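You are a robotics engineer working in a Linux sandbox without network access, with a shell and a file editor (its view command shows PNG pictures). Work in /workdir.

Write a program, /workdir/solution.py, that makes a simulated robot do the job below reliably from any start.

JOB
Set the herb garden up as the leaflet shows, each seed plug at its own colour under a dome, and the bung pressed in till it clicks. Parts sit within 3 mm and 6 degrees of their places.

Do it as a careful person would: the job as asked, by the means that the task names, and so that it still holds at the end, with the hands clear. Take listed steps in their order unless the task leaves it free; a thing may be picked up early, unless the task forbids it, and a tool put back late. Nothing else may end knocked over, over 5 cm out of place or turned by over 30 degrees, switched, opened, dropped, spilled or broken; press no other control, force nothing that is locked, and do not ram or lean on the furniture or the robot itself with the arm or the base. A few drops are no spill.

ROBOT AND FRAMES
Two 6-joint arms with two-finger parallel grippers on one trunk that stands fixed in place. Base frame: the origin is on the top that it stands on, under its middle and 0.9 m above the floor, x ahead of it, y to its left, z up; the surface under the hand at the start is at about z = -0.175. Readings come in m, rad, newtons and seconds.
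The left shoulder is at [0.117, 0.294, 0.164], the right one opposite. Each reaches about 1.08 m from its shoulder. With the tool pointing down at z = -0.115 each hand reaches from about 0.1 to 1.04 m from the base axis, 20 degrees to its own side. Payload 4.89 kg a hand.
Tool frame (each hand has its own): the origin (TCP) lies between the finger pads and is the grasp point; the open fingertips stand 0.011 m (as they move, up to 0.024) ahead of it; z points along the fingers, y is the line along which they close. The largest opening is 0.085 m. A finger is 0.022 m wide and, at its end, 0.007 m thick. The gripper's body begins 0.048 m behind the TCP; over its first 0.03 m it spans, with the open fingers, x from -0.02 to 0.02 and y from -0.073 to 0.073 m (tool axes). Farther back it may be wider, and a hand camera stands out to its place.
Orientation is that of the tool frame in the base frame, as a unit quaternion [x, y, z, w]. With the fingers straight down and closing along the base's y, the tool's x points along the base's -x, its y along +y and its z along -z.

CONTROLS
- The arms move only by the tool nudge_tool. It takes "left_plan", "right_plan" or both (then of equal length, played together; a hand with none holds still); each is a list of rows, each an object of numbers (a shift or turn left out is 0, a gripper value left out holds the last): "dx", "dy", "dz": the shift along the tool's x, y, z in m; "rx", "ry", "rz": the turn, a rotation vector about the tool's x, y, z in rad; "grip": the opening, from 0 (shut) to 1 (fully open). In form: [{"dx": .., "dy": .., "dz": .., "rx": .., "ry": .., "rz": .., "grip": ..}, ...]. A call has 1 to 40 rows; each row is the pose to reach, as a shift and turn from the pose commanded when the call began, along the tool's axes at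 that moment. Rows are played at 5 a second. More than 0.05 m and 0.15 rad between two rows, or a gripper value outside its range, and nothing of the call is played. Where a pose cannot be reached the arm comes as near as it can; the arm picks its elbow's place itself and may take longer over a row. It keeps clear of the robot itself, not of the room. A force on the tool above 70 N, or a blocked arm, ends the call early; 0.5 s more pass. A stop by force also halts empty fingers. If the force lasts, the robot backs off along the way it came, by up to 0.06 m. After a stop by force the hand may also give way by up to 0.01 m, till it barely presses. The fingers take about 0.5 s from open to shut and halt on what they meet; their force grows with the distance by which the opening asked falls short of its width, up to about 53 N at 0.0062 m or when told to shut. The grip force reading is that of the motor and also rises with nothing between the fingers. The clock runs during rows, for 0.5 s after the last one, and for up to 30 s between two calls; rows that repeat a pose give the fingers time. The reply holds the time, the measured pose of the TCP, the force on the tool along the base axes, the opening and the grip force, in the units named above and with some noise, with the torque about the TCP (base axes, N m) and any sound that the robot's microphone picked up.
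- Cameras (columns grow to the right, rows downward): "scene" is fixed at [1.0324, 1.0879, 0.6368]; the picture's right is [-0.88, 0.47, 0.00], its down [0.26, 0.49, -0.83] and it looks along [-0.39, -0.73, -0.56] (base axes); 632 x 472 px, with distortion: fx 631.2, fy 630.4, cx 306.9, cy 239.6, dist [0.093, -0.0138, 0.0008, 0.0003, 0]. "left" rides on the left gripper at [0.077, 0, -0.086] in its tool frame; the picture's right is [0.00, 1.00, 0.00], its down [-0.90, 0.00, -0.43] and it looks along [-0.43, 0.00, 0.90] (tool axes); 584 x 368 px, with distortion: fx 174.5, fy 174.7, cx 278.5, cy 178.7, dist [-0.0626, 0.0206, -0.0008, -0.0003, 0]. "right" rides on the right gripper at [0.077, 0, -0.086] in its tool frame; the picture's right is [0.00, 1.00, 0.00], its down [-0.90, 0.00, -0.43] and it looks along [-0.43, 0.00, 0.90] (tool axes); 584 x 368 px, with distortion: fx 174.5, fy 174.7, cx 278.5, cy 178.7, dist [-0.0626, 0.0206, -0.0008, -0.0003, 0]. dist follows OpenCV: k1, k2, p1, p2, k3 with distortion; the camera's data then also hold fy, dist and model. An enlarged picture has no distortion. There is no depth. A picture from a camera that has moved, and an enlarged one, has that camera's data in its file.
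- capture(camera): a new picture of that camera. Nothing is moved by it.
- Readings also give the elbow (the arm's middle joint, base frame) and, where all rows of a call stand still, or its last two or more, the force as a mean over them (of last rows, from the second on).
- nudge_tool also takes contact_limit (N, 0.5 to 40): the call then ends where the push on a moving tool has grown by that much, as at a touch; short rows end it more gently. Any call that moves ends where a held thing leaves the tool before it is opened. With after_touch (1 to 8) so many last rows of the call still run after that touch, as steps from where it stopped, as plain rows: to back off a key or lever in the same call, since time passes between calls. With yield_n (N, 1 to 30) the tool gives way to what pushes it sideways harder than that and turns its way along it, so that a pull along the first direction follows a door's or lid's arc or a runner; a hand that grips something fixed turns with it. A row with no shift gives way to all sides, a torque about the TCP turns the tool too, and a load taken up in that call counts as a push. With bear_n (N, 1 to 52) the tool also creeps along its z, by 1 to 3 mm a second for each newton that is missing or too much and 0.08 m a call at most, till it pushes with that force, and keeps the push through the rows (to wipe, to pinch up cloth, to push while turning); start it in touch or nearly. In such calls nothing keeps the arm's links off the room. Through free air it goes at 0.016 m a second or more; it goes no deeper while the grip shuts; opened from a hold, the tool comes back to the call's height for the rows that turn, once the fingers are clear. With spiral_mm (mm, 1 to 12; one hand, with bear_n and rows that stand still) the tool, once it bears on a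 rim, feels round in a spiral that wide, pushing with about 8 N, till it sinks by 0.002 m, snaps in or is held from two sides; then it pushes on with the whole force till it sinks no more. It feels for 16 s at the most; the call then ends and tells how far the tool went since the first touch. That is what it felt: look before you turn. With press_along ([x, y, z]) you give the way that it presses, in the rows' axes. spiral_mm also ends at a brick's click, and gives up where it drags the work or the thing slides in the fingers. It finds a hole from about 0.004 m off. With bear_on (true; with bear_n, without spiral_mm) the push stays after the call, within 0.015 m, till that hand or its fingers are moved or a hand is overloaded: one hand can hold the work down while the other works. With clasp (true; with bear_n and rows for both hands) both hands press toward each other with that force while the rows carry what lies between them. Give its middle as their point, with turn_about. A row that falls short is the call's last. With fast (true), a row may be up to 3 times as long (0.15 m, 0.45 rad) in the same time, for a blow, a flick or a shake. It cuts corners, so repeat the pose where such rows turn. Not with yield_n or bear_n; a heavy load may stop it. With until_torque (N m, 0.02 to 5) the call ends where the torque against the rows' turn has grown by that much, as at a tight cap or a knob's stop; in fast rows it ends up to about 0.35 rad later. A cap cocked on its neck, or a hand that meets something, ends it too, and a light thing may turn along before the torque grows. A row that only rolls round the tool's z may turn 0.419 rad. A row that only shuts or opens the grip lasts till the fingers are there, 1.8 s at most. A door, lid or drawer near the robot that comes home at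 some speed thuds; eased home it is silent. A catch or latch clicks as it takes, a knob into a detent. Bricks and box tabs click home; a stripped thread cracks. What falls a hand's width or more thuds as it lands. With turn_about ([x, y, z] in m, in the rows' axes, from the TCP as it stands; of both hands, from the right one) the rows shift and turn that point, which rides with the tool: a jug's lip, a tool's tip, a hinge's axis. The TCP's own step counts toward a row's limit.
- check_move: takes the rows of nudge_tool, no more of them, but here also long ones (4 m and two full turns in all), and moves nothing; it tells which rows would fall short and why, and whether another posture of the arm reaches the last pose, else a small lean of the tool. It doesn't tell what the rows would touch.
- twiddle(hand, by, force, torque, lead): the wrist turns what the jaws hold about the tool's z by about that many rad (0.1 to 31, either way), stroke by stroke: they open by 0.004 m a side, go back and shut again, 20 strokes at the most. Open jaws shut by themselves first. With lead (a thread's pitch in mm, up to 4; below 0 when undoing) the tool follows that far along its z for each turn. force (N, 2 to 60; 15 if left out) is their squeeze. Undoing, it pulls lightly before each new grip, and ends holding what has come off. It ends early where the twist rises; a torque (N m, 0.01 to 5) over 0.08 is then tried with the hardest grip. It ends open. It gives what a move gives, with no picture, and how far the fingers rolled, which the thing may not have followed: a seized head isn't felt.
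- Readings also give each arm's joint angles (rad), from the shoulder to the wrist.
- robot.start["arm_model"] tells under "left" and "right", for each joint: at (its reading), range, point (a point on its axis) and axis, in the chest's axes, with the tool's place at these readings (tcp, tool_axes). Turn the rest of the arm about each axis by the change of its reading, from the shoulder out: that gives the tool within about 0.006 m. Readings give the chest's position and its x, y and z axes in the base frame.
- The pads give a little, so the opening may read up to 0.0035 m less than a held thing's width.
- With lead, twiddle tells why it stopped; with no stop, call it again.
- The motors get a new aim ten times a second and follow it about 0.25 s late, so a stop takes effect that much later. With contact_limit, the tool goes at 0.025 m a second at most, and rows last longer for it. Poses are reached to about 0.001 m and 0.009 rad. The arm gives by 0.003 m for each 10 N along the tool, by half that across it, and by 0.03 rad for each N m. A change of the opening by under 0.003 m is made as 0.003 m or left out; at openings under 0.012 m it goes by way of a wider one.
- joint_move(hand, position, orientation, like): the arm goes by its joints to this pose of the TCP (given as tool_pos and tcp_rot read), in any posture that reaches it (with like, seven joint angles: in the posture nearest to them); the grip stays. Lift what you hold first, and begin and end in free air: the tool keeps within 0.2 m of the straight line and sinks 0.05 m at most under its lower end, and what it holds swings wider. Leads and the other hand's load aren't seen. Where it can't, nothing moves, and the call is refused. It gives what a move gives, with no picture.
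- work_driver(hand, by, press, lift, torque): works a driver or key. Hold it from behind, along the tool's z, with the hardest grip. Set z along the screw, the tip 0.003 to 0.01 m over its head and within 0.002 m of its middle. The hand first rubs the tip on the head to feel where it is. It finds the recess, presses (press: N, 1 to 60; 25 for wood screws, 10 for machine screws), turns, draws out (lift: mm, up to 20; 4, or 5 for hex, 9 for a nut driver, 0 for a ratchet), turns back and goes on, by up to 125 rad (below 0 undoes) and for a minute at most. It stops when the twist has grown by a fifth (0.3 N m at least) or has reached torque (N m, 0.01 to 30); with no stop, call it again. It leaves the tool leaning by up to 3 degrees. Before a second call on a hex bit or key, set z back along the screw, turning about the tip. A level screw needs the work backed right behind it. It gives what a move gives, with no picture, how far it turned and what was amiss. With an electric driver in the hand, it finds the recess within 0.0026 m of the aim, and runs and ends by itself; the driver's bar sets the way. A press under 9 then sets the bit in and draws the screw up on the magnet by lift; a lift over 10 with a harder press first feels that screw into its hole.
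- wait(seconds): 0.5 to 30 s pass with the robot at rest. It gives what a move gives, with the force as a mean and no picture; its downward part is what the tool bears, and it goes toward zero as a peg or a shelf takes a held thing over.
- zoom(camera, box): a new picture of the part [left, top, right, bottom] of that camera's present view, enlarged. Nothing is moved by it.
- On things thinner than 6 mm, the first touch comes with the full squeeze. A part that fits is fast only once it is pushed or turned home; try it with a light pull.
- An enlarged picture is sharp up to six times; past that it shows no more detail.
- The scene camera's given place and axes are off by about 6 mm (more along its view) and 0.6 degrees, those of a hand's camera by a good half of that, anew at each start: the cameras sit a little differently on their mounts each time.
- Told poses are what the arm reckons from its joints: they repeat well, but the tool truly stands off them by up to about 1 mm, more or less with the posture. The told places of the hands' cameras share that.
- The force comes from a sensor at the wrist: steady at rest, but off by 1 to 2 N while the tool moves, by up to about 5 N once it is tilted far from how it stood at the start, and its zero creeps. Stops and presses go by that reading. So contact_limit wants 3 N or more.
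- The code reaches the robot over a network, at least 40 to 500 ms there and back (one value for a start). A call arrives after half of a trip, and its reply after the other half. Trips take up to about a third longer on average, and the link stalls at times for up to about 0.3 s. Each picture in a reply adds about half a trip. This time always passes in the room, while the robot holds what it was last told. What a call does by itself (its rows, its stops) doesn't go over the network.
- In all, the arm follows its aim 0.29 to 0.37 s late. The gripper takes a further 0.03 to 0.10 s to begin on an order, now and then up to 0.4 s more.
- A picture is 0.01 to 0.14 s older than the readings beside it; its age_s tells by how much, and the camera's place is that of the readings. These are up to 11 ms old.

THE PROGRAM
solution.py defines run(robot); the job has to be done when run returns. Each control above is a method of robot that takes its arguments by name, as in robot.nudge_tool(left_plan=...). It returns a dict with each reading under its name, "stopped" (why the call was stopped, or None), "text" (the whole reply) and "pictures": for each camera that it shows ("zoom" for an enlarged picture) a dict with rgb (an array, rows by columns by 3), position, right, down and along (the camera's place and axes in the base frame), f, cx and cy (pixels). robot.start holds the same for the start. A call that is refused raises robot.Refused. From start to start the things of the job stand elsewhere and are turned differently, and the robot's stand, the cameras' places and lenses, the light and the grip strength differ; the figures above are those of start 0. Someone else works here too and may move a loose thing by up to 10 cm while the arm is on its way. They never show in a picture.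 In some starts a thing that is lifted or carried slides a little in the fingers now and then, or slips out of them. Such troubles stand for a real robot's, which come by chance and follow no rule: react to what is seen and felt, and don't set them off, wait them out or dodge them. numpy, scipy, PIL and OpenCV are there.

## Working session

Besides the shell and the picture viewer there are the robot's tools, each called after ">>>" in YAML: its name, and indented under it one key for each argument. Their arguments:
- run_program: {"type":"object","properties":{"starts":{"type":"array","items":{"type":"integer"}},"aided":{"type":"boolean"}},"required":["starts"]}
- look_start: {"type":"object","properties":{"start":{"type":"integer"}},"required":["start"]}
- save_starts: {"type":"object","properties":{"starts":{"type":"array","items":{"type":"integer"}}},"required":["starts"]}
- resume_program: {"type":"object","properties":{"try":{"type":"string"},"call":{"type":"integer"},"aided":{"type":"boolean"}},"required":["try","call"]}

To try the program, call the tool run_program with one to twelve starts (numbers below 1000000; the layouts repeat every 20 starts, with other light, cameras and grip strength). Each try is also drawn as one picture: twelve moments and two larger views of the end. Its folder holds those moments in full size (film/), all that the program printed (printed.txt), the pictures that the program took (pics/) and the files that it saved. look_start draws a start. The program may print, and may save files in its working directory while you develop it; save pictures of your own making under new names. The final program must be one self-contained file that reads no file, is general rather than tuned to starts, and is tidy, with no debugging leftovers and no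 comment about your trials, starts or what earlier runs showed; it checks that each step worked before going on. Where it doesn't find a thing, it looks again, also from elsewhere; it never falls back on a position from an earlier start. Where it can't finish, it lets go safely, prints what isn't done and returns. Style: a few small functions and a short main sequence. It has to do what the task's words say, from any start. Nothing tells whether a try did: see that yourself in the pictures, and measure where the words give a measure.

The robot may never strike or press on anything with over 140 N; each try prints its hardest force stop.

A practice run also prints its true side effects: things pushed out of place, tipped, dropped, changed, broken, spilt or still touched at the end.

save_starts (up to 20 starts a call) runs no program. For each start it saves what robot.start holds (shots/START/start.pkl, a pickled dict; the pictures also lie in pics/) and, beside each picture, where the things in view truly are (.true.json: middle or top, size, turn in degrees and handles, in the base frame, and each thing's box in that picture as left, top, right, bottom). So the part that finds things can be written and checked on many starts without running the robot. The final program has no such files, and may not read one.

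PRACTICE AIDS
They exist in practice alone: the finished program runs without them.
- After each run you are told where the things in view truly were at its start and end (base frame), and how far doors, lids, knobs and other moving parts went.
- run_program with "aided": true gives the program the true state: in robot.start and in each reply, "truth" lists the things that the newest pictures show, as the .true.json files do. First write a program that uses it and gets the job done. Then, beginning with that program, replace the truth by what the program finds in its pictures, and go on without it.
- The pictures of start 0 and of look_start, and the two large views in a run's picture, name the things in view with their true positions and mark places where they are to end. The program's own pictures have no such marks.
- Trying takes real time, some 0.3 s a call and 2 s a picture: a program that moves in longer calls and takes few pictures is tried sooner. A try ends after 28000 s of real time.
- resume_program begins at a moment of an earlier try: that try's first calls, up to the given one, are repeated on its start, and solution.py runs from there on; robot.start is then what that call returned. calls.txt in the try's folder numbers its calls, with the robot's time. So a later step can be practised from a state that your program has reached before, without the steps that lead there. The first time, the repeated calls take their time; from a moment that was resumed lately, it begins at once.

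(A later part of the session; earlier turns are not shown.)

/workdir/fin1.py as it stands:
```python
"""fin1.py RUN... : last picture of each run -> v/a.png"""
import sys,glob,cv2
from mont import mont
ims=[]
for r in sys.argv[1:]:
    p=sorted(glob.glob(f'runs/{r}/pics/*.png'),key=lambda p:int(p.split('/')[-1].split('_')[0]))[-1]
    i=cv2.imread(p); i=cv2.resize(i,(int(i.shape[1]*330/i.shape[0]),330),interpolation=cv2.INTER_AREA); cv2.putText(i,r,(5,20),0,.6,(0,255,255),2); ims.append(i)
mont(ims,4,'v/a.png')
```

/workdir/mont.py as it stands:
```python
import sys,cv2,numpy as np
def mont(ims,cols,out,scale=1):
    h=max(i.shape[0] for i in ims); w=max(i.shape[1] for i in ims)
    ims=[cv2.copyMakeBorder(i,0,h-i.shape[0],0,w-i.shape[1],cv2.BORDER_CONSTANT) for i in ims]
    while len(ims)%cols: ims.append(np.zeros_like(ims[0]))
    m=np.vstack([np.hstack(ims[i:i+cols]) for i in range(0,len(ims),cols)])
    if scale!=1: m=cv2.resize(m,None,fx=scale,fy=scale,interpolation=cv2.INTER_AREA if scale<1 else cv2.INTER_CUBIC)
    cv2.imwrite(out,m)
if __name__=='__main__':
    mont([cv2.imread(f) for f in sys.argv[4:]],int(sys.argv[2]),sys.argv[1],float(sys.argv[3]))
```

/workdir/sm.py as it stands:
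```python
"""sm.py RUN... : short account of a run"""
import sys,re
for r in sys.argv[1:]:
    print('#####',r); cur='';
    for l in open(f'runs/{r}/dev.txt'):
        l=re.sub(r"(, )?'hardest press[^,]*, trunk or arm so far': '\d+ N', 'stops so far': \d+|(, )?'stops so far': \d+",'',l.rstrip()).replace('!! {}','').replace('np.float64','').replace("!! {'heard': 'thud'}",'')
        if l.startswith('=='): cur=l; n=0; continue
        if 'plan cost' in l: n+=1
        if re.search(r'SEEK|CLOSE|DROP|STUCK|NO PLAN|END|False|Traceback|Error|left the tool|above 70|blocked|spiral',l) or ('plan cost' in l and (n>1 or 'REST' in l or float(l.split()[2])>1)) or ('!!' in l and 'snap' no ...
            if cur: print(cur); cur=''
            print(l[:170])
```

>>> run_program:
  starts: [164,166,169,170]

```text
start 164: the program ran to its end; ended at 1288 s after 532 calls; force stops 0; side effects: none; picture: runs/035_start164/film.png
truly, at the start (base frame, m): herb garden tank middle [0.569, 0.087, -0.14], turned 163.0 degrees; little water pump middle [0.621, -0.141, -0.149], turned 90.0 degrees; planting deck middle [0.419, -0.241, -0.158], turned 90.0 degrees; black net cup middle [0.404, 0.259, -0.15], turned 90.0 degrees; basil seed plug middle [0.478, 0.387, -0.144], turned 90.0 degrees; clear sprouting dome middle [0.404, 0.451, -0.154], turned 90.0 degrees; black net cup middle [0.404, 0.387, -0.15], turned 90.0 degrees; chive seed plug middle [0.782, 0.292, -0.148], turned -6.0 degrees; clear sprouting dome middle [0.478, 0.259, -0.154], turned 90.0 degrees; black net cup middle [0.478, 0.323, -0.15], turned 90.0 degrees; dill seed plug middle [0.404, 0.323, -0.144], turned 90.0 degrees; clear sprouting dome middle [0.552, 0.387, -0.154], turned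 90.0 degrees; black net cup middle [0.478, 0.451, -0.15], turned 90.0 degrees; mint seed plug middle [0.552, 0.323, -0.144], turned 90.0 degrees; clear sprouting dome middle [0.626, 0.259, -0.154], turned 90.0 degrees; black net cup middle [0.552, 0.259, -0.15], turned 90.0 degrees
truly, at the end (base frame, m): herb garden tank middle [0.569, 0.087, -0.14], turned 163.0 degrees; little water pump middle [0.631, 0.086, -0.141], turned -107.0 degrees; planting deck middle [0.574, 0.103, -0.1], turned 163.0 degrees; black net cup middle [0.48, 0.108, -0.116], turned 71.0 degrees; basil seed plug middle [0.656, 0.054, -0.106], turned 60.0 degrees; clear sprouting dome middle [0.568, 0.08, -0.087], turned -1.0 degrees; black net cup middle [0.656, 0.054, -0.116], turned 57.0 degrees; chive seed plug middle [0.626, 0.116, -0.106], turned -23.0 degrees; clear sprouting dome middle [0.626, 0.115, -0.087], turned 44.0 degrees; black net cup middle [0.567, 0.081, -0.116], turned 73.0 degrees; dill seed plug middle [0.568, 0.081, -0.106], turned 73.0 degrees; clear sprouting dome middle [0.481, 0.108, -0.087], turned 58.0 degrees; black net cup middle [0.537, 0.142, -0.116], turned 43.0 degrees; mint seed plug middle [0.537, 0.142, -0.106], turned 73.0 degrees; clear sprouting dome middle [0.538, 0.142, -0.087], turned 73.0 degrees; black net cup middle [0.626, 0.115, -0.116], turned 73.0 degrees
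real 2082 s cpu 250 s

start 166: the program ran to its end; ended at 1133 s after 509 calls; force stops 0; side effects: none; picture: runs/035_start166/film.png
truly, at the start (base frame, m): herb garden tank middle [0.584, 0.032, -0.14], turned -165.0 degrees; little water pump middle [0.617, -0.164, -0.149], turned 94.0 degrees; planting deck middle [0.422, -0.277, -0.158], turned 94.0 degrees; black net cup middle [0.404, 0.259, -0.15], turned 90.0 degrees; basil seed plug middle [0.478, 0.387, -0.144], turned 90.0 degrees; clear sprouting dome middle [0.404, 0.451, -0.154], turned 90.0 degrees; black net cup middle [0.404, 0.387, -0.15], turned 90.0 degrees; chive seed plug middle [0.646, 0.388, -0.144], turned -99.0 degrees; clear sprouting dome middle [0.478, 0.259, -0.154], turned 90.0 degrees; black net cup middle [0.478, 0.323, -0.15], turned 90.0 degrees; dill seed plug middle [0.404, 0.323, -0.144], turned 90.0 degrees; clear sprouting dome middle [0.552, 0.387, -0.154], turned 90.0 degrees; black net cup middle [0.478, 0.451, -0.15], turned 90.0 degrees; mint seed plug middle [0.563, 0.326, -0.144], turned -151.0 degrees; clear sprouting dome middle [0.626, 0.259, -0.154], turned 90.0 degrees; black net cup middle [0.552, 0.259, -0.15], turned 90.0 degrees
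truly, at the end (base frame, m): herb garden tank middle [0.584, 0.032, -0.14], turned -165.0 degrees; little water pump middle [0.637, 0.063, -0.141], turned 169.0 degrees; planting deck middle [0.579, 0.048, -0.1], turned -165.0 degrees; black net cup middle [0.528, 0.06, -0.116], turned 60.0 degrees; basil seed plug middle [0.675, 0.048, -0.106], turned 60.0 degrees; clear sprouting dome middle [0.587, 0.024, -0.087], turned 30.0 degrees; black net cup middle [0.675, 0.049, -0.116], turned 57.0 degrees; chive seed plug middle [0.618, 0.085, -0.106], turned -129.0 degrees; clear sprouting dome middle [0.529, 0.06, -0.087], turned 90.0 degrees; black net cup middle [0.497, 0.0, -0.116], turned 75.0 degrees; dill seed plug middle [0.587, 0.024, -0.106], turned 60.0 degrees; clear sprouting dome middle [0.498, 0.0, -0.087], turned 57.0 degrees; black net cup middle [0.587, 0.024, -0.116], turned 30.0 degrees; mint seed plug middle [0.527, 0.059, -0.106], turned 178.0 degrees; clear sprouting dome middle [0.618, 0.085, -0.087], turned 105.0 degrees; black net cup middle [0.617, 0.085, -0.116], turned 75.0 degrees
real 1875 s cpu 197 s

start 169: the program ran to its end; ended at 1170 s after 521 calls; force stops 0; side effects: none; picture: runs/035_start169/film.png
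truly, at the start (base frame, m): herb garden tank middle [0.525, 0.048, -0.14], turned 162.0 degrees; little water pump middle [0.623, -0.136, -0.149], turned 90.0 degrees; planting deck middle [0.422, -0.237, -0.158], turned 90.0 degrees; black net cup middle [0.404, 0.259, -0.15], turned 90.0 degrees; basil seed plug middle [0.478, 0.387, -0.144], turned 90.0 degrees; clear sprouting dome middle [0.404, 0.451, -0.154], turned 90.0 degrees; black net cup middle [0.404, 0.387, -0.15], turned 90.0 degrees; chive seed plug middle [0.811, 0.306, -0.148], turned 131.0 degrees; clear sprouting dome middle [0.478, 0.259, -0.154], turned 90.0 degrees; black net cup middle [0.478, 0.323, -0.15], turned 90.0 degrees; dill seed plug middle [0.404, 0.323, -0.144], turned 90.0 degrees; clear sprouting dome middle [0.552, 0.387, -0.154], turned 90.0 degrees; black net cup middle [0.478, 0.451, -0.15], turned 90.0 degrees; mint seed plug middle [0.594, 0.332, -0.144], turned -36.0 degrees; clear sprouting dome middle [0.626, 0.259, -0.154], turned 90.0 degrees; black net cup middle [0.552, 0.259, -0.15], turned 90.0 degrees
truly, at the end (base frame, m): herb garden tank middle [0.525, 0.048, -0.14], turned 162.0 degrees; little water pump middle [0.587, 0.045, -0.141], turned -99.0 degrees; planting deck middle [0.531, 0.064, -0.1], turned 162.0 degrees; black net cup middle [0.497, 0.102, -0.116], turned 72.0 degrees; basil seed plug middle [0.612, 0.011, -0.106], turned 56.0 degrees; clear sprouting dome middle [0.524, 0.041, -0.087], turned 2.0 degrees; black net cup middle [0.611, 0.012, -0.116], turned 54.0 degrees; chive seed plug middle [0.583, 0.074, -0.106], turned 113.0 degrees; clear sprouting dome middle [0.584, 0.074, -0.087], turned 72.0 degrees; black net cup middle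 [0.437, 0.07, -0.116], turned 58.0 degrees; dill seed plug middle [0.524, 0.041, -0.106], turned 57.0 degrees; clear sprouting dome middle [0.496, 0.103, -0.087], turned 56.0 degrees; black net cup middle [0.524, 0.041, -0.116], turned 42.0 degrees; mint seed plug middle [0.497, 0.102, -0.106], turned -55.0 degrees; clear sprouting dome middle [0.438, 0.069, -0.087], turned 64.0 degrees; black net cup middle [0.583, 0.074, -0.116], turned 72.0 degrees
real 1937 s cpu 196 s

start 170: the program ran to its end; ended at 1154 s after 519 calls; force stops 0; side effects: none; picture: runs/035_start170/film.png
truly, at the start (base frame, m): herb garden tank middle [0.528, -0.051, -0.14], turned 149.0 degrees; little water pump middle [0.628, -0.264, -0.149], turned 86.0 degrees; planting deck middle [0.418, -0.348, -0.158], turned 86.0 degrees; black net cup middle [0.404, 0.159, -0.15], turned 90.0 degrees; basil seed plug middle [0.478, 0.287, -0.144], turned 90.0 degrees; clear sprouting dome middle [0.404, 0.351, -0.154], turned 90.0 degrees; black net cup middle [0.404, 0.287, -0.15], turned 90.0 degrees; chive seed plug middle [0.613, 0.261, -0.144], turned 5.0 degrees; clear sprouting dome middle [0.478, 0.159, -0.154], turned 90.0 degrees; black net cup middle [0.478, 0.223, -0.15], turned 90.0 degrees; dill seed plug middle [0.404, 0.223, -0.144], turned 90.0 degrees; clear sprouting dome middle [0.552, 0.287, -0.154], turned 90.0 degrees; black net cup middle [0.478, 0.351, -0.15], turned 90.0 degrees; mint seed plug middle [0.552, 0.223, -0.144], turned 90.0 degrees; clear sprouting dome middle [0.626, 0.159, -0.154], turned 90.0 degrees; black net cup middle [0.552, 0.159, -0.15], turned 90.0 degrees
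truly, at the end (base frame, m): herb garden tank middle [0.528, -0.051, -0.14], turned 149.0 degrees; little water pump middle [0.589, -0.068, -0.141], turned 70.0 degrees; planting deck middle [0.537, -0.037, -0.1], turned 149.0 degrees; black net cup middle [0.591, -0.039, -0.116], turned 75.0 degrees; basil seed plug middle [0.605, -0.106, -0.106], turned 59.0 degrees; clear sprouting dome middle [0.605, -0.106, -0.087], turned 44.0 degrees; black net cup middle [0.512, 0.007, -0.116], turned 59.0 degrees; chive seed plug middle [0.591, -0.039, -0.106], turned -26.0 degrees; clear sprouting dome middle [0.591, -0.039, -0.087], turned 75.0 degrees; black net cup middle [0.524, -0.058, -0.116], turned 75.0 degrees; dill seed plug middle [0.524, -0.058, -0.106], turned 75.0 degrees; clear sprouting dome middle [0.446, -0.012, -0.087], turned 59.0 degrees; black net cup middle [0.604, -0.106, -0.116], turned 43.0 degrees; mint seed plug middle [0.512, 0.007, -0.106], turned 60.0 degrees; clear sprouting dome middle [0.512, 0.008, -0.087], turned 75.0 degrees; black net cup middle [0.446, -0.012, -0.116], turned 75.0 degrees
real 1920 s cpu 204 s
```

```bash
cd /workdir; ls runs | tail -8; R=$(ls runs | grep ^035); python3 sm.py $R; grep -c snap runs/035*/dev.txt; python3 fin1.py $R
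```

```text
034_start140
034_start142
034_start143
034_start145
035_start164
035_start166
035_start169
035_start170
##### 035_start164
== cup (92, 24, -24) cpu 117 call 148
  SEEK 0 cup [31, 32] [523.0 269.4 -149.6] t1 0.79 | [523.1 269.4 -149.5] t0 0.79
    CLOSE 1 cup [33, 34] [523.2 269.3 -149.4] t1 0.79 | [523.2 269.4 -149.4] t0 0.79
  plan cost 0.05 left (403.8 259.1 -170.7) y0 t0.0 tool [403.8 259.1 -113.6] y-0 l0 of 3
  sits cup True in tank (90.9 22.7 38.0) y0 t0.0
== lamp (0, 0, 125) cpu 247 call 500
END t 1287 tank (573.8 103.8 -175.1) y163 t0.0
##### 035_start166
== lamp (0, 0, 125) cpu 193 call 478
END t 1132 tank (579.1 47.3 -175.0) y-164 t0.0
##### 035_start169
== lamp (0, 0, 125) cpu 192 call 491
END t 1170 tank (530.4 64.7 -174.9) y162 t0.0
##### 035_start170
== lamp (0, 0, 125) cpu 201 call 489
END t 1153 tank (537.8 -36.8 -175.0) y150 t0.0
runs/035_start164/dev.txt:1
runs/035_start166/dev.txt:1
runs/035_start169/dev.txt:1
runs/035_start170/dev.txt:1
```

View /workdir/v/a.png

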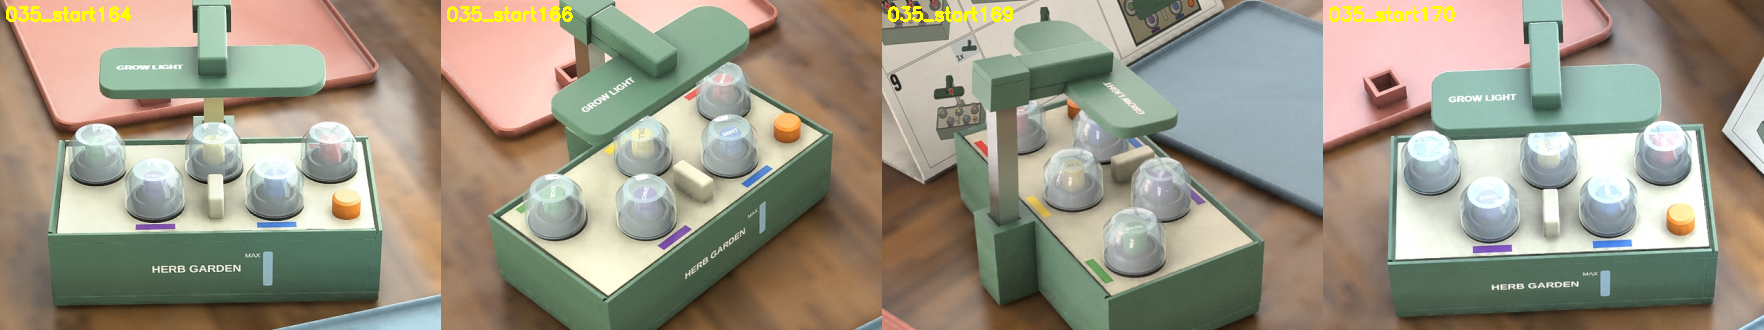

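>>> run_program:
  starts: [5212,5213,5215,5217]

```text
start 5212: the program ran to its end; ended at 1258 s after 541 calls; force stops 0; side effects: none; picture: runs/036_start5212/film.png
truly, at the start (base frame, m): herb garden tank middle [0.552, 0.016, -0.14], turned -21.0 degrees; little water pump middle [0.629, -0.212, -0.149], turned 85.0 degrees; planting deck middle [0.419, -0.293, -0.158], turned 85.0 degrees; black net cup middle [0.404, 0.209, -0.15], turned 90.0 degrees; basil seed plug middle [0.478, 0.337, -0.144], turned 90.0 degrees; clear sprouting dome middle [0.404, 0.401, -0.154], turned 90.0 degrees; black net cup middle [0.404, 0.337, -0.15], turned 90.0 degrees; chive seed plug middle [0.762, 0.248, -0.148], turned -12.0 degrees; clear sprouting dome middle [0.478, 0.209, -0.154], turned 90.0 degrees; black net cup middle [0.478, 0.273, -0.15], turned 90.0 degrees; dill seed plug middle [0.404, 0.273, -0.144], turned 90.0 degrees; clear sprouting dome middle [0.552, 0.337, -0.154], turned 90.0 degrees; black net cup middle [0.478, 0.401, -0.15], turned 90.0 degrees; mint seed plug middle [0.587, 0.279, -0.144], turned 75.0 degrees; clear sprouting dome middle [0.626, 0.209, -0.154], turned 90.0 degrees; black net cup middle [0.552, 0.209, -0.15], turned 90.0 degrees
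truly, at the end (base frame, m): herb garden tank middle [0.552, 0.016, -0.14], turned -21.0 degrees; little water pump middle [0.49, 0.022, -0.141], turned 78.0 degrees; planting deck middle [0.545, 0.001, -0.1], turned -21.0 degrees; black net cup middle [0.494, -0.007, -0.116], turned 70.0 degrees; basil seed plug middle [0.47, 0.057, -0.106], turned 69.0 degrees; clear sprouting dome middle [0.556, 0.022, -0.087], turned 8.0 degrees; black net cup middle [0.64, -0.011, -0.116], turned 52.0 degrees; chive seed plug middle [0.494, -0.008, -0.106], turned -49.0 degrees; clear sprouting dome middle [0.641, -0.011, -0.087], turned 84.0 degrees; black net cup middle [0.556, 0.023, -0.116], turned 69.0 degrees; dill seed plug middle [0.556, 0.023, -0.106], turned 69.0 degrees; clear sprouting dome middle [0.58, -0.041, -0.087], turned 54.0 degrees; black net cup middle [0.469, 0.056, -0.116], turned 52.0 degrees; mint seed plug middle [0.58, -0.041, -0.106], turned 38.0 degrees; clear sprouting dome middle [0.494, -0.007, -0.087], turned 69.0 degrees; black net cup middle [0.58, -0.041, -0.116], turned 54.0 degrees
real 2208 s cpu 291 s

start 5213: the program ran to its end; ended at 1147 s after 518 calls; force stops 0; side effects: none; picture: runs/036_start5213/film.png
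truly, at the start (base frame, m): herb garden tank middle [0.54, 0.063, -0.14], turned -5.0 degrees; little water pump middle [0.615, -0.133, -0.149], turned 94.0 degrees; planting deck middle [0.421, -0.248, -0.158], turned 94.0 degrees; black net cup middle [0.404, 0.259, -0.15], turned 90.0 degrees; basil seed plug middle [0.478, 0.387, -0.144], turned 90.0 degrees; clear sprouting dome middle [0.404, 0.451, -0.154], turned 90.0 degrees; black net cup middle [0.404, 0.387, -0.15], turned 90.0 degrees; chive seed plug middle [0.793, 0.369, -0.148], turned -161.0 degrees; clear sprouting dome middle [0.478, 0.259, -0.154], turned 90.0 degrees; black net cup middle [0.478, 0.323, -0.15], turned 90.0 degrees; dill seed plug middle [0.404, 0.323, -0.144], turned 90.0 degrees; clear sprouting dome middle [0.606, 0.338, -0.154], turned -110.0 degrees; black net cup middle [0.478, 0.451, -0.15], turned 90.0 degrees; mint seed plug middle [0.552, 0.323, -0.144], turned 90.0 degrees; clear sprouting dome middle [0.626, 0.259, -0.154], turned 90.0 degrees; black net cup middle [0.552, 0.259, -0.15], turned 90.0 degrees
truly, at the end (base frame, m): herb garden tank middle [0.538, 0.06, -0.14], turned -6.0 degrees; little water pump middle [0.477, 0.049, -0.141], turned 179.0 degrees; planting deck middle [0.535, 0.042, -0.1], turned -6.0 degrees; black net cup middle [0.58, 0.012, -0.116], turned 70.0 degrees; basil seed plug middle [0.446, 0.074, -0.106], turned 54.0 degrees; clear sprouting dome middle [0.446, 0.074, -0.087], turned 45.0 degrees; black net cup middle [0.446, 0.074, -0.116], turned 53.0 degrees; chive seed plug middle [0.489, 0.019, -0.106], turned 159.0 degrees; clear sprouting dome middle [0.58, 0.011, -0.087], turned 85.0 degrees; black net cup middle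 [0.629, 0.057, -0.116], turned 70.0 degrees; dill seed plug middle [0.539, 0.066, -0.106], turned 69.0 degrees; clear sprouting dome middle [0.489, 0.02, -0.087], turned -130.0 degrees; black net cup middle [0.538, 0.066, -0.116], turned 40.0 degrees; mint seed plug middle [0.579, 0.011, -0.106], turned 70.0 degrees; clear sprouting dome middle [0.629, 0.057, -0.087], turned 70.0 degrees; black net cup middle [0.488, 0.02, -0.116], turned 55.0 degrees
real 2097 s cpu 231 s

start 5215: the program ran to its end; ended at 1176 s after 530 calls; force stops 0; side effects: none; picture: runs/036_start5215/film.png
truly, at the start (base frame, m): herb garden tank middle [0.577, 0.033, -0.14], turned 5.0 degrees; little water pump middle [0.62, -0.2, -0.149], turned 94.0 degrees; planting deck middle [0.426, -0.314, -0.158], turned 94.0 degrees; black net cup middle [0.404, 0.209, -0.15], turned 90.0 degrees; basil seed plug middle [0.478, 0.337, -0.144], turned 90.0 degrees; clear sprouting dome middle [0.404, 0.401, -0.154], turned 90.0 degrees; black net cup middle [0.404, 0.337, -0.15], turned 90.0 degrees; chive seed plug middle [0.657, 0.297, -0.144], turned -67.0 degrees; clear sprouting dome middle [0.478, 0.209, -0.154], turned 90.0 degrees; black net cup middle [0.478, 0.273, -0.15], turned 90.0 degrees; dill seed plug middle [0.404, 0.273, -0.144], turned 90.0 degrees; clear sprouting dome middle [0.552, 0.337, -0.154], turned 90.0 degrees; black net cup middle [0.478, 0.401, -0.15], turned 90.0 degrees; mint seed plug middle [0.552, 0.273, -0.144], turned 90.0 degrees; clear sprouting dome middle [0.626, 0.209, -0.154], turned 90.0 degrees; black net cup middle [0.552, 0.209, -0.15], turned 90.0 degrees
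truly, at the end (base frame, m): herb garden tank middle [0.577, 0.033, -0.14], turned 5.0 degrees; little water pump middle [0.518, 0.01, -0.141], turned 175.0 degrees; planting deck middle [0.578, 0.016, -0.1], turned 5.0 degrees; black net cup middle [0.626, -0.006, -0.116], turned 82.0 degrees; basil seed plug middle [0.486, 0.03, -0.106], turned 66.0 degrees; clear sprouting dome middle [0.486, 0.03, -0.087], turned 50.0 degrees; black net cup middle [0.668, 0.048, -0.116], turned 48.0 degrees; chive seed plug middle [0.535, -0.015, -0.106], turned -92.0 degrees; clear sprouting dome middle [0.535, -0.015, -0.087], turned 66.0 degrees; black net cup middle [0.576, 0.04, -0.116], turned 65.0 degrees; dill seed plug middle [0.577, 0.04, -0.106], turned 65.0 degrees; clear sprouting dome middle [0.577, 0.039, -0.087], turned 50.0 degrees; black net cup middle [0.486, 0.03, -0.116], turned 50.0 degrees; mint seed plug middle [0.626, -0.006, -0.106], turned 65.0 degrees; clear sprouting dome middle [0.627, -0.006, -0.087], turned 111.0 degrees; black net cup middle [0.535, -0.015, -0.116], turned 81.0 degrees
real 2042 s cpu 268 s

start 5217: the program crashed; ended at 2302 s after 866 calls; force stops 0; side effects: none; picture: runs/036_start5217/film.png
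truly, at the start (base frame, m): herb garden tank middle [0.571, 0.154, -0.14], turned -72.0 degrees; little water pump middle [0.637, -0.044, -0.149], turned 90.0 degrees; planting deck middle [0.435, -0.146, -0.158], turned 90.0 degrees; black net cup middle [0.404, 0.359, -0.15], turned 90.0 degrees; basil seed plug middle [0.478, 0.487, -0.144], turned 90.0 degrees; clear sprouting dome middle [0.404, 0.551, -0.154], turned 90.0 degrees; black net cup middle [0.404, 0.487, -0.15], turned 90.0 degrees; chive seed plug middle [0.717, 0.468, -0.148], turned -153.0 degrees; clear sprouting dome middle [0.478, 0.359, -0.154], turned 90.0 degrees; black net cup middle [0.478, 0.423, -0.15], turned 90.0 degrees; dill seed plug middle [0.404, 0.423, -0.144], turned 90.0 degrees; clear sprouting dome middle [0.552, 0.487, -0.154], turned 90.0 degrees; black net cup middle [0.478, 0.551, -0.15], turned 90.0 degrees; mint seed plug middle [0.56, 0.411, -0.144], turned -93.0 degrees; clear sprouting dome middle [0.626, 0.359, -0.154], turned 90.0 degrees; black net cup middle [0.552, 0.359, -0.15], turned 90.0 degrees
truly, at the end (base frame, m): herb garden tank middle [0.57, 0.155, -0.14], turned -72.0 degrees; little water pump middle [0.535, 0.206, -0.141], turned -176.0 degrees; planting deck middle [0.563, 0.124, -0.096], turned -72.0 degrees; black net cup middle [0.553, 0.072, -0.11], turned 61.0 degrees; basil seed plug middle [0.559, 0.221, -0.104], turned 58.0 degrees; clear sprouting dome middle [0.553, 0.073, -0.081], turned -24.0 degrees; black net cup middle [0.524, 0.159, -0.113], turned 59.0 degrees; chive seed plug middle [0.522, 0.16, -0.103], turned -152.0 degrees; clear sprouting dome middle [0.489, 0.184, -0.084], turned -97.0 degrees; black net cup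 middle [0.559, 0.222, -0.114], turned 18.0 degrees; dill seed plug middle [0.585, 0.129, -0.101], turned 75.0 degrees; clear sprouting dome middle [0.598, 0.09, -0.08], turned 19.0 degrees; black net cup middle [0.609, 0.052, -0.088], turned 18.0 degrees; mint seed plug middle [0.554, 0.072, -0.1], turned -130.0 degrees; clear sprouting dome middle [0.584, 0.132, -0.083], turned 96.0 degrees; black net cup middle [0.585, 0.13, -0.111], turned 62.0 degrees
real 4130 s cpu 722 s
Traceback (most recent call last):
  File "solution.py", line 1794, in run
    _run(_Spy(robot))
    ~~~~^^^^^^^^^^^^^
  File "solution.py", line 1707, in run
    assemble(bench, place)
    ~~~~~~~~^^^^^^^^^^^^^^
  File "solution.py", line 1758, in new
    r = old(*a, **k)
  File "solution.py", line 1658, in assemble
    arm = fetch(bench, place)
  File "solution.py", line 1471, in fetch
    things = bench.candidates(place.kind)
  File "solution.py", line 1134, in candidates
    self.seek(thing)
    ~~~~~~~~~^^^^^^^
  File "solution.py", line 1107, in seek
    views = self.stereo(centre, .29, .15)
  File "solution.py", line 1062, in stereo
    return [view for lean in (.35, -.35) if (view := self.visit(target, distance, reach, lean))]
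                                                     ~~~~~~~~~~^^^^^^^^^^^^^^^^^^^^^^^^^^^^^^^
  File "solution.py", line 1056, in visit
    if self.cost(arm, pose, arm.opening, .02) < .6 and self.travel(arm, pose):
                                                       ~~~~~~~~~~~^^^^^^^^^^^
  File "solution.py", line 924, in travel
    if poses is None or not self.make_way(arm, poses + [goal]):
                            ~~~~~~~~~~~~~^^^^^^^^^^^^^^^^^^^^^
  File "solution.py", line 952, in make_way
    other.follow(route)
    ~~~~~~~~~~~~^^^^^^^
  File "solution.py", line 801, in follow
    if self.nudge(rows, **options)['stopped'] or gap(self.pose, part[-1]) > 15 * MM:
       ~~~~~~~~~~^^^^^^^^^^^^^^^^^
  File "solution.py", line 785, in nudge
    reply = self.robot.nudge_tool(**{self.name + '_plan': rows}, **options)
  File "solution.py", line 1744, in call
    if rep.get('t', 0) > HARD: raise RuntimeError('hard time cap')
                               ^^^^^^^^^^^^^^^^^^^^^^^^^^^^^^^^^^^
RuntimeError: hard time cap
```

```bash
cd /workdir; python3 sm.py 036_start5212 036_start5213 036_start5215; python3 sm.py 036_start5217 | head -60; grep -c snap runs/036*/dev.txt
```

```text
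##### 036_start5212
== cup (46, -26, -24) cpu 151 call 184
  SEEK 0 cup [37, 38] [532.8 282.6 -149.8] t2 0.77 | [532.9 282.5 -149.6] t2 0.77
    CLOSE 1 cup [39, 40] [533.0 283.1 -149.3] t0 0.78 | [533.1 283.0 -149.3] t0 0.78
  plan cost 0.04 left (532.9 283.1 -169.9) y0 t0.4 tool [533.3 283.0 -112.9] y0 l0 of 1
  sits cup True in tank (47.2 -25.4 38.0) y-0 t0.0
== lamp (0, 0, 125) cpu 287 call 509
END t 1258 tank (545.1 0.2 -174.8) y-22 t0.0
##### 036_start5213
== deck (0, 0, 62) cpu 112 call 73
  #92 t269 right bear_n=10 spiral_mm=3 [533.1 12.8 -81.9] F [2.0 0.9 8.8] open 12.7 41.1  !! {'the right tool went since the first touch': [-0.0039, -0.0038, -0.0012]}
  #93 t271 right  [533.1 12.8 -82.0] F [0.3 0.1 0.3] open 21.3 0.1  !! {'right hand out of reach, approached as far as the arm can': "row 1 (row 1: the arm can't take tha
== lamp (0, 0, 125) cpu 225 call 485
END t 1146 tank (536.3 42.9 -174.6) y-5 t0.0
##### 036_start5215
== bung (100, -38, 0) cpu 218 call 423
  SEEK 0 bung [70, 71] [701.9 -421.0 -163.9] t4 0.67 | [702.0 -420.4 -161.2] t179 0.62
    CLOSE 1 bung [72, 73] [702.3 -420.0 -164.5] t0 0.75 | [702.3 -420.0 -164.6] t0 0.75
  plan cost 0.00 right (702.2 -420.0 -175.6) y52 t0.1 tool [702.3 -420.0 -138.5] y-8 l0 of 1
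  sits bung True in tank (100.3 -38.0 62.0) y0 t0.0
== lamp (0, 0, 125) cpu 263 call 498
END t 1175 tank (577.3 15.2 -174.5) y5 t0.0
##### 036_start5217
== cup (-46, -26, -24) cpu 145 call 171
  #181 t460 left  [406.5 489.0 -49.7] F [-1.3 -0.2 -0.8] open 30.7 0.1 the held thing left the tool
  SEEK 0 cup [34, 35] [407.4 481.4 -149.1] t2 0.77 | [407.7 482.9 -150.2] t7 0.67
    CLOSE 1 cup [36, 37] [407.0 482.4 -150.0] t1 0.73 | [407.0 482.5 -149.9] t0 0.72
  plan cost 0.20 left (406.6 482.4 -170.6) y-0 t0.9 tool [410.3 484.2 -112.1] y30 l11 of 2
  sits cup True in tank (-45.8 -24.9 38.0) y0 t0.0
== bung (100, -38, 0) cpu 257 call 454
  SEEK 2 bung [77, 78] [548.5 42.2 -100.1] t6 0.52 | [548.5 42.3 -100.2] t6 0.45
    CLOSE 3 bung [79, 80] [548.7 42.3 -99.3] t4 0.55 | [548.8 42.8 -99.2] t7 0.51
  plan cost 0.48 left (548.1 42.9 -110.5) y103 t4.4 tool [550.1 40.8 -73.4] y-62 l4 of 1
  eased bung False off [0.2 0.1 13.4]
  eased bung False off [0.4 -0.2 12.5]
  SEEK 4 bung [89, 90] [547.3 44.6 -86.8] t177 0.50 | [547.3 44.3 -89.3] t3 0.50
    CLOSE 5 bung [91, 92] [547.7 44.2 -89.3] t3 0.60 | [547.7 44.2 -89.3] t3 0.60
  plan cost 0.96 left (547.9 43.7 -100.4) y51 t2.8 tool [549.6 59.5 -66.2] y81 l48 of 1 REST [492.3 359.4 -135.4] y-0 l46
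  plan cost 0.99 left (546.4 43.3 -101.6) y51 t2.8 tool [547.4 55.4 -64.1] y-99 l-34 of 1 REST [477.8 369.9 -132.3] y-90 l-32
  SEEK 6 bung [95, 96] [477.6 360.7 -158.7] t2 0.73 | [478.0 360.8 -159.9] t1 0.72
    CLOSE 7 bung [97, 98] [478.5 361.6 -160.2] t0 0.65 | [478.5 361.6 -160.3] t0 0.65
  plan cost 0.02 left (478.4 361.6 -171.3) y0 t0.3 tool [478.6 361.6 -134.2] y15 l0 of 1
  eased bung False off [-0.2 -0.1 13.4]
  sits bung True in tank (97.5 -35.9 62.0) y-0 t0.0
== post (0, 83, 45) cpu 443 call 641
  eased post False off [0.2 0.0 -7.7]
  eased post False off [0.4 -0.3 -7.0]
  #694 t1705 right bear_n=10 spiral_mm=3 [639.6 149.7 -52.0] F [0.2 -0.9 1.2] open 16.0 33.6 it sank and bears again, or is held from two sides !! {'the right tool went s
  sits post False in tank (1.7 81.6 45.2) y-0 t0.3
  sits post False in tank (1.3 81.9 44.7) y0 t0.3
  SEEK 8 post [114, 115] [638.7 77.5 -146.8] t74 0.37 | [588.5 232.8 -150.7] t74 0.30
    CLOSE 9 post [116, 117] [628.0 118.2 -162.7] t90 0.50 | [628.6 119.8 -167.0] t91 0.36
  NO PLAN [('post', '(649.1 48.5 -162.5) y-162 t90.2')]
  SEEK 10 post [118, 119] [602.8 230.2 -153.6] t81 0.33 | [603.7 7.2 -153.7] t88 0.30
    CLOSE 11 post [120, 121] [601.4 237.1 -151.0] t78 0.48 | [574.6 238.6 -151.1] t75 0.43
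  plan cost 2.80 left (596.1 166.2 -166.6) y61 t77.6 tool [604.9 284.4 -127.7] y86 l32 of 1
  SEEK 12 post [124, 125] [508.5 248.7 -165.3] t88 0.62 | [588.2 217.1 -167.3] t92 0.43
    CLOSE 13 post [126, 127] [521.2 249.9 -134.1] t76 0.62 | [521.5 254.1 -136.3] t71 0.52
  plan cost 3.69 left (455.1 225.0 -151.7) y7 t76.0 tool [571.0 268.7 -116.0] y21 l60 of 1
  SEEK 14 post [130, 131] [505.6 250.6 -119.5] t60 0.41 | [517.7 254.2 -137.8] t70 0.41
    CLOSE 15 post [132, 133] [517.9 254.1 -137.7] t71 0.50 | [489.3 189.9 -157.8] t85 0.42
  plan cost 3.79 left (453.3 230.2 -161.1) y27 t71.3 tool [561.3 270.2 -110.3] y20 l32 of 1
  plan cost 3.89 left (453.6 229.1 -161.1) y28 t71.3 tool [560.9 271.1 -110.3] y-159 l-32 of 1
  SEEK 16 post [137, 138] [521.5 251.6 -141.4] t77 0.49 | [521.2 264.8 -140.5] t72 0.45
    CLOSE 17 post [139, 140] [522.6 252.7 -143.0] t78 0.55 | [521.7 254.5 -134.2] t74 0.53
  plan cost 3.63 right (591.5 270.0 -158.5) y174 t77.7 tool [476.5 241.0 -119.7] y14 l-32 of 1
  plan cost 3.98 right (595.5 271.4 -158.5) y175 t77.7 tool [481.0 240.6 -119.7] y-165 l32 of 1
  plan cost 4.10 right (596.5 284.2 -158.5) y177 t77.7 tool [483.0 249.9 -119.7] y17 l-32 of 1
  plan cost 4.70 right (596.2 288.4 -158.5) y178 t77.7 tool [483.3 252.2 -119.8] y-162 l32 of 1
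  plan cost 4.47 right (594.3 293.8 -158.4) y179 t77.7 tool [482.1 255.5 -119.7] y19 l-32 of 1
  plan cost 4.87 right (594.9 286.9 -158.5) y176 t77.7 tool [481.0 254.0 -119.8] y-164 l32 of 1
  plan cost 4.94 right (592.6 292.6 -158.5) y179 t77.7 tool [480.3 254.8 -119.8] y19 l-32 of 1
  plan cost 5.66 right (593.2 288.1 -158.5) y178 t77.7 tool [480.2 252.1 -119.7] y-162 l32 of 1
  plan cost 5.54 right (593.2 292.7 -158.5) y179 t77.7 tool [480.8 255.0 -119.7] y19 l-32 of 1
  NO PLAN [('post', '(592.6 288.6 -158.5) y178 t77.7')]
Traceback (most recent call last):
RuntimeError: hard time cap
runs/036_start5212/dev.txt:1
runs/036_start5213/dev.txt:1
runs/036_start5215/dev.txt:1
runs/036_start5217/dev.txt:1
```

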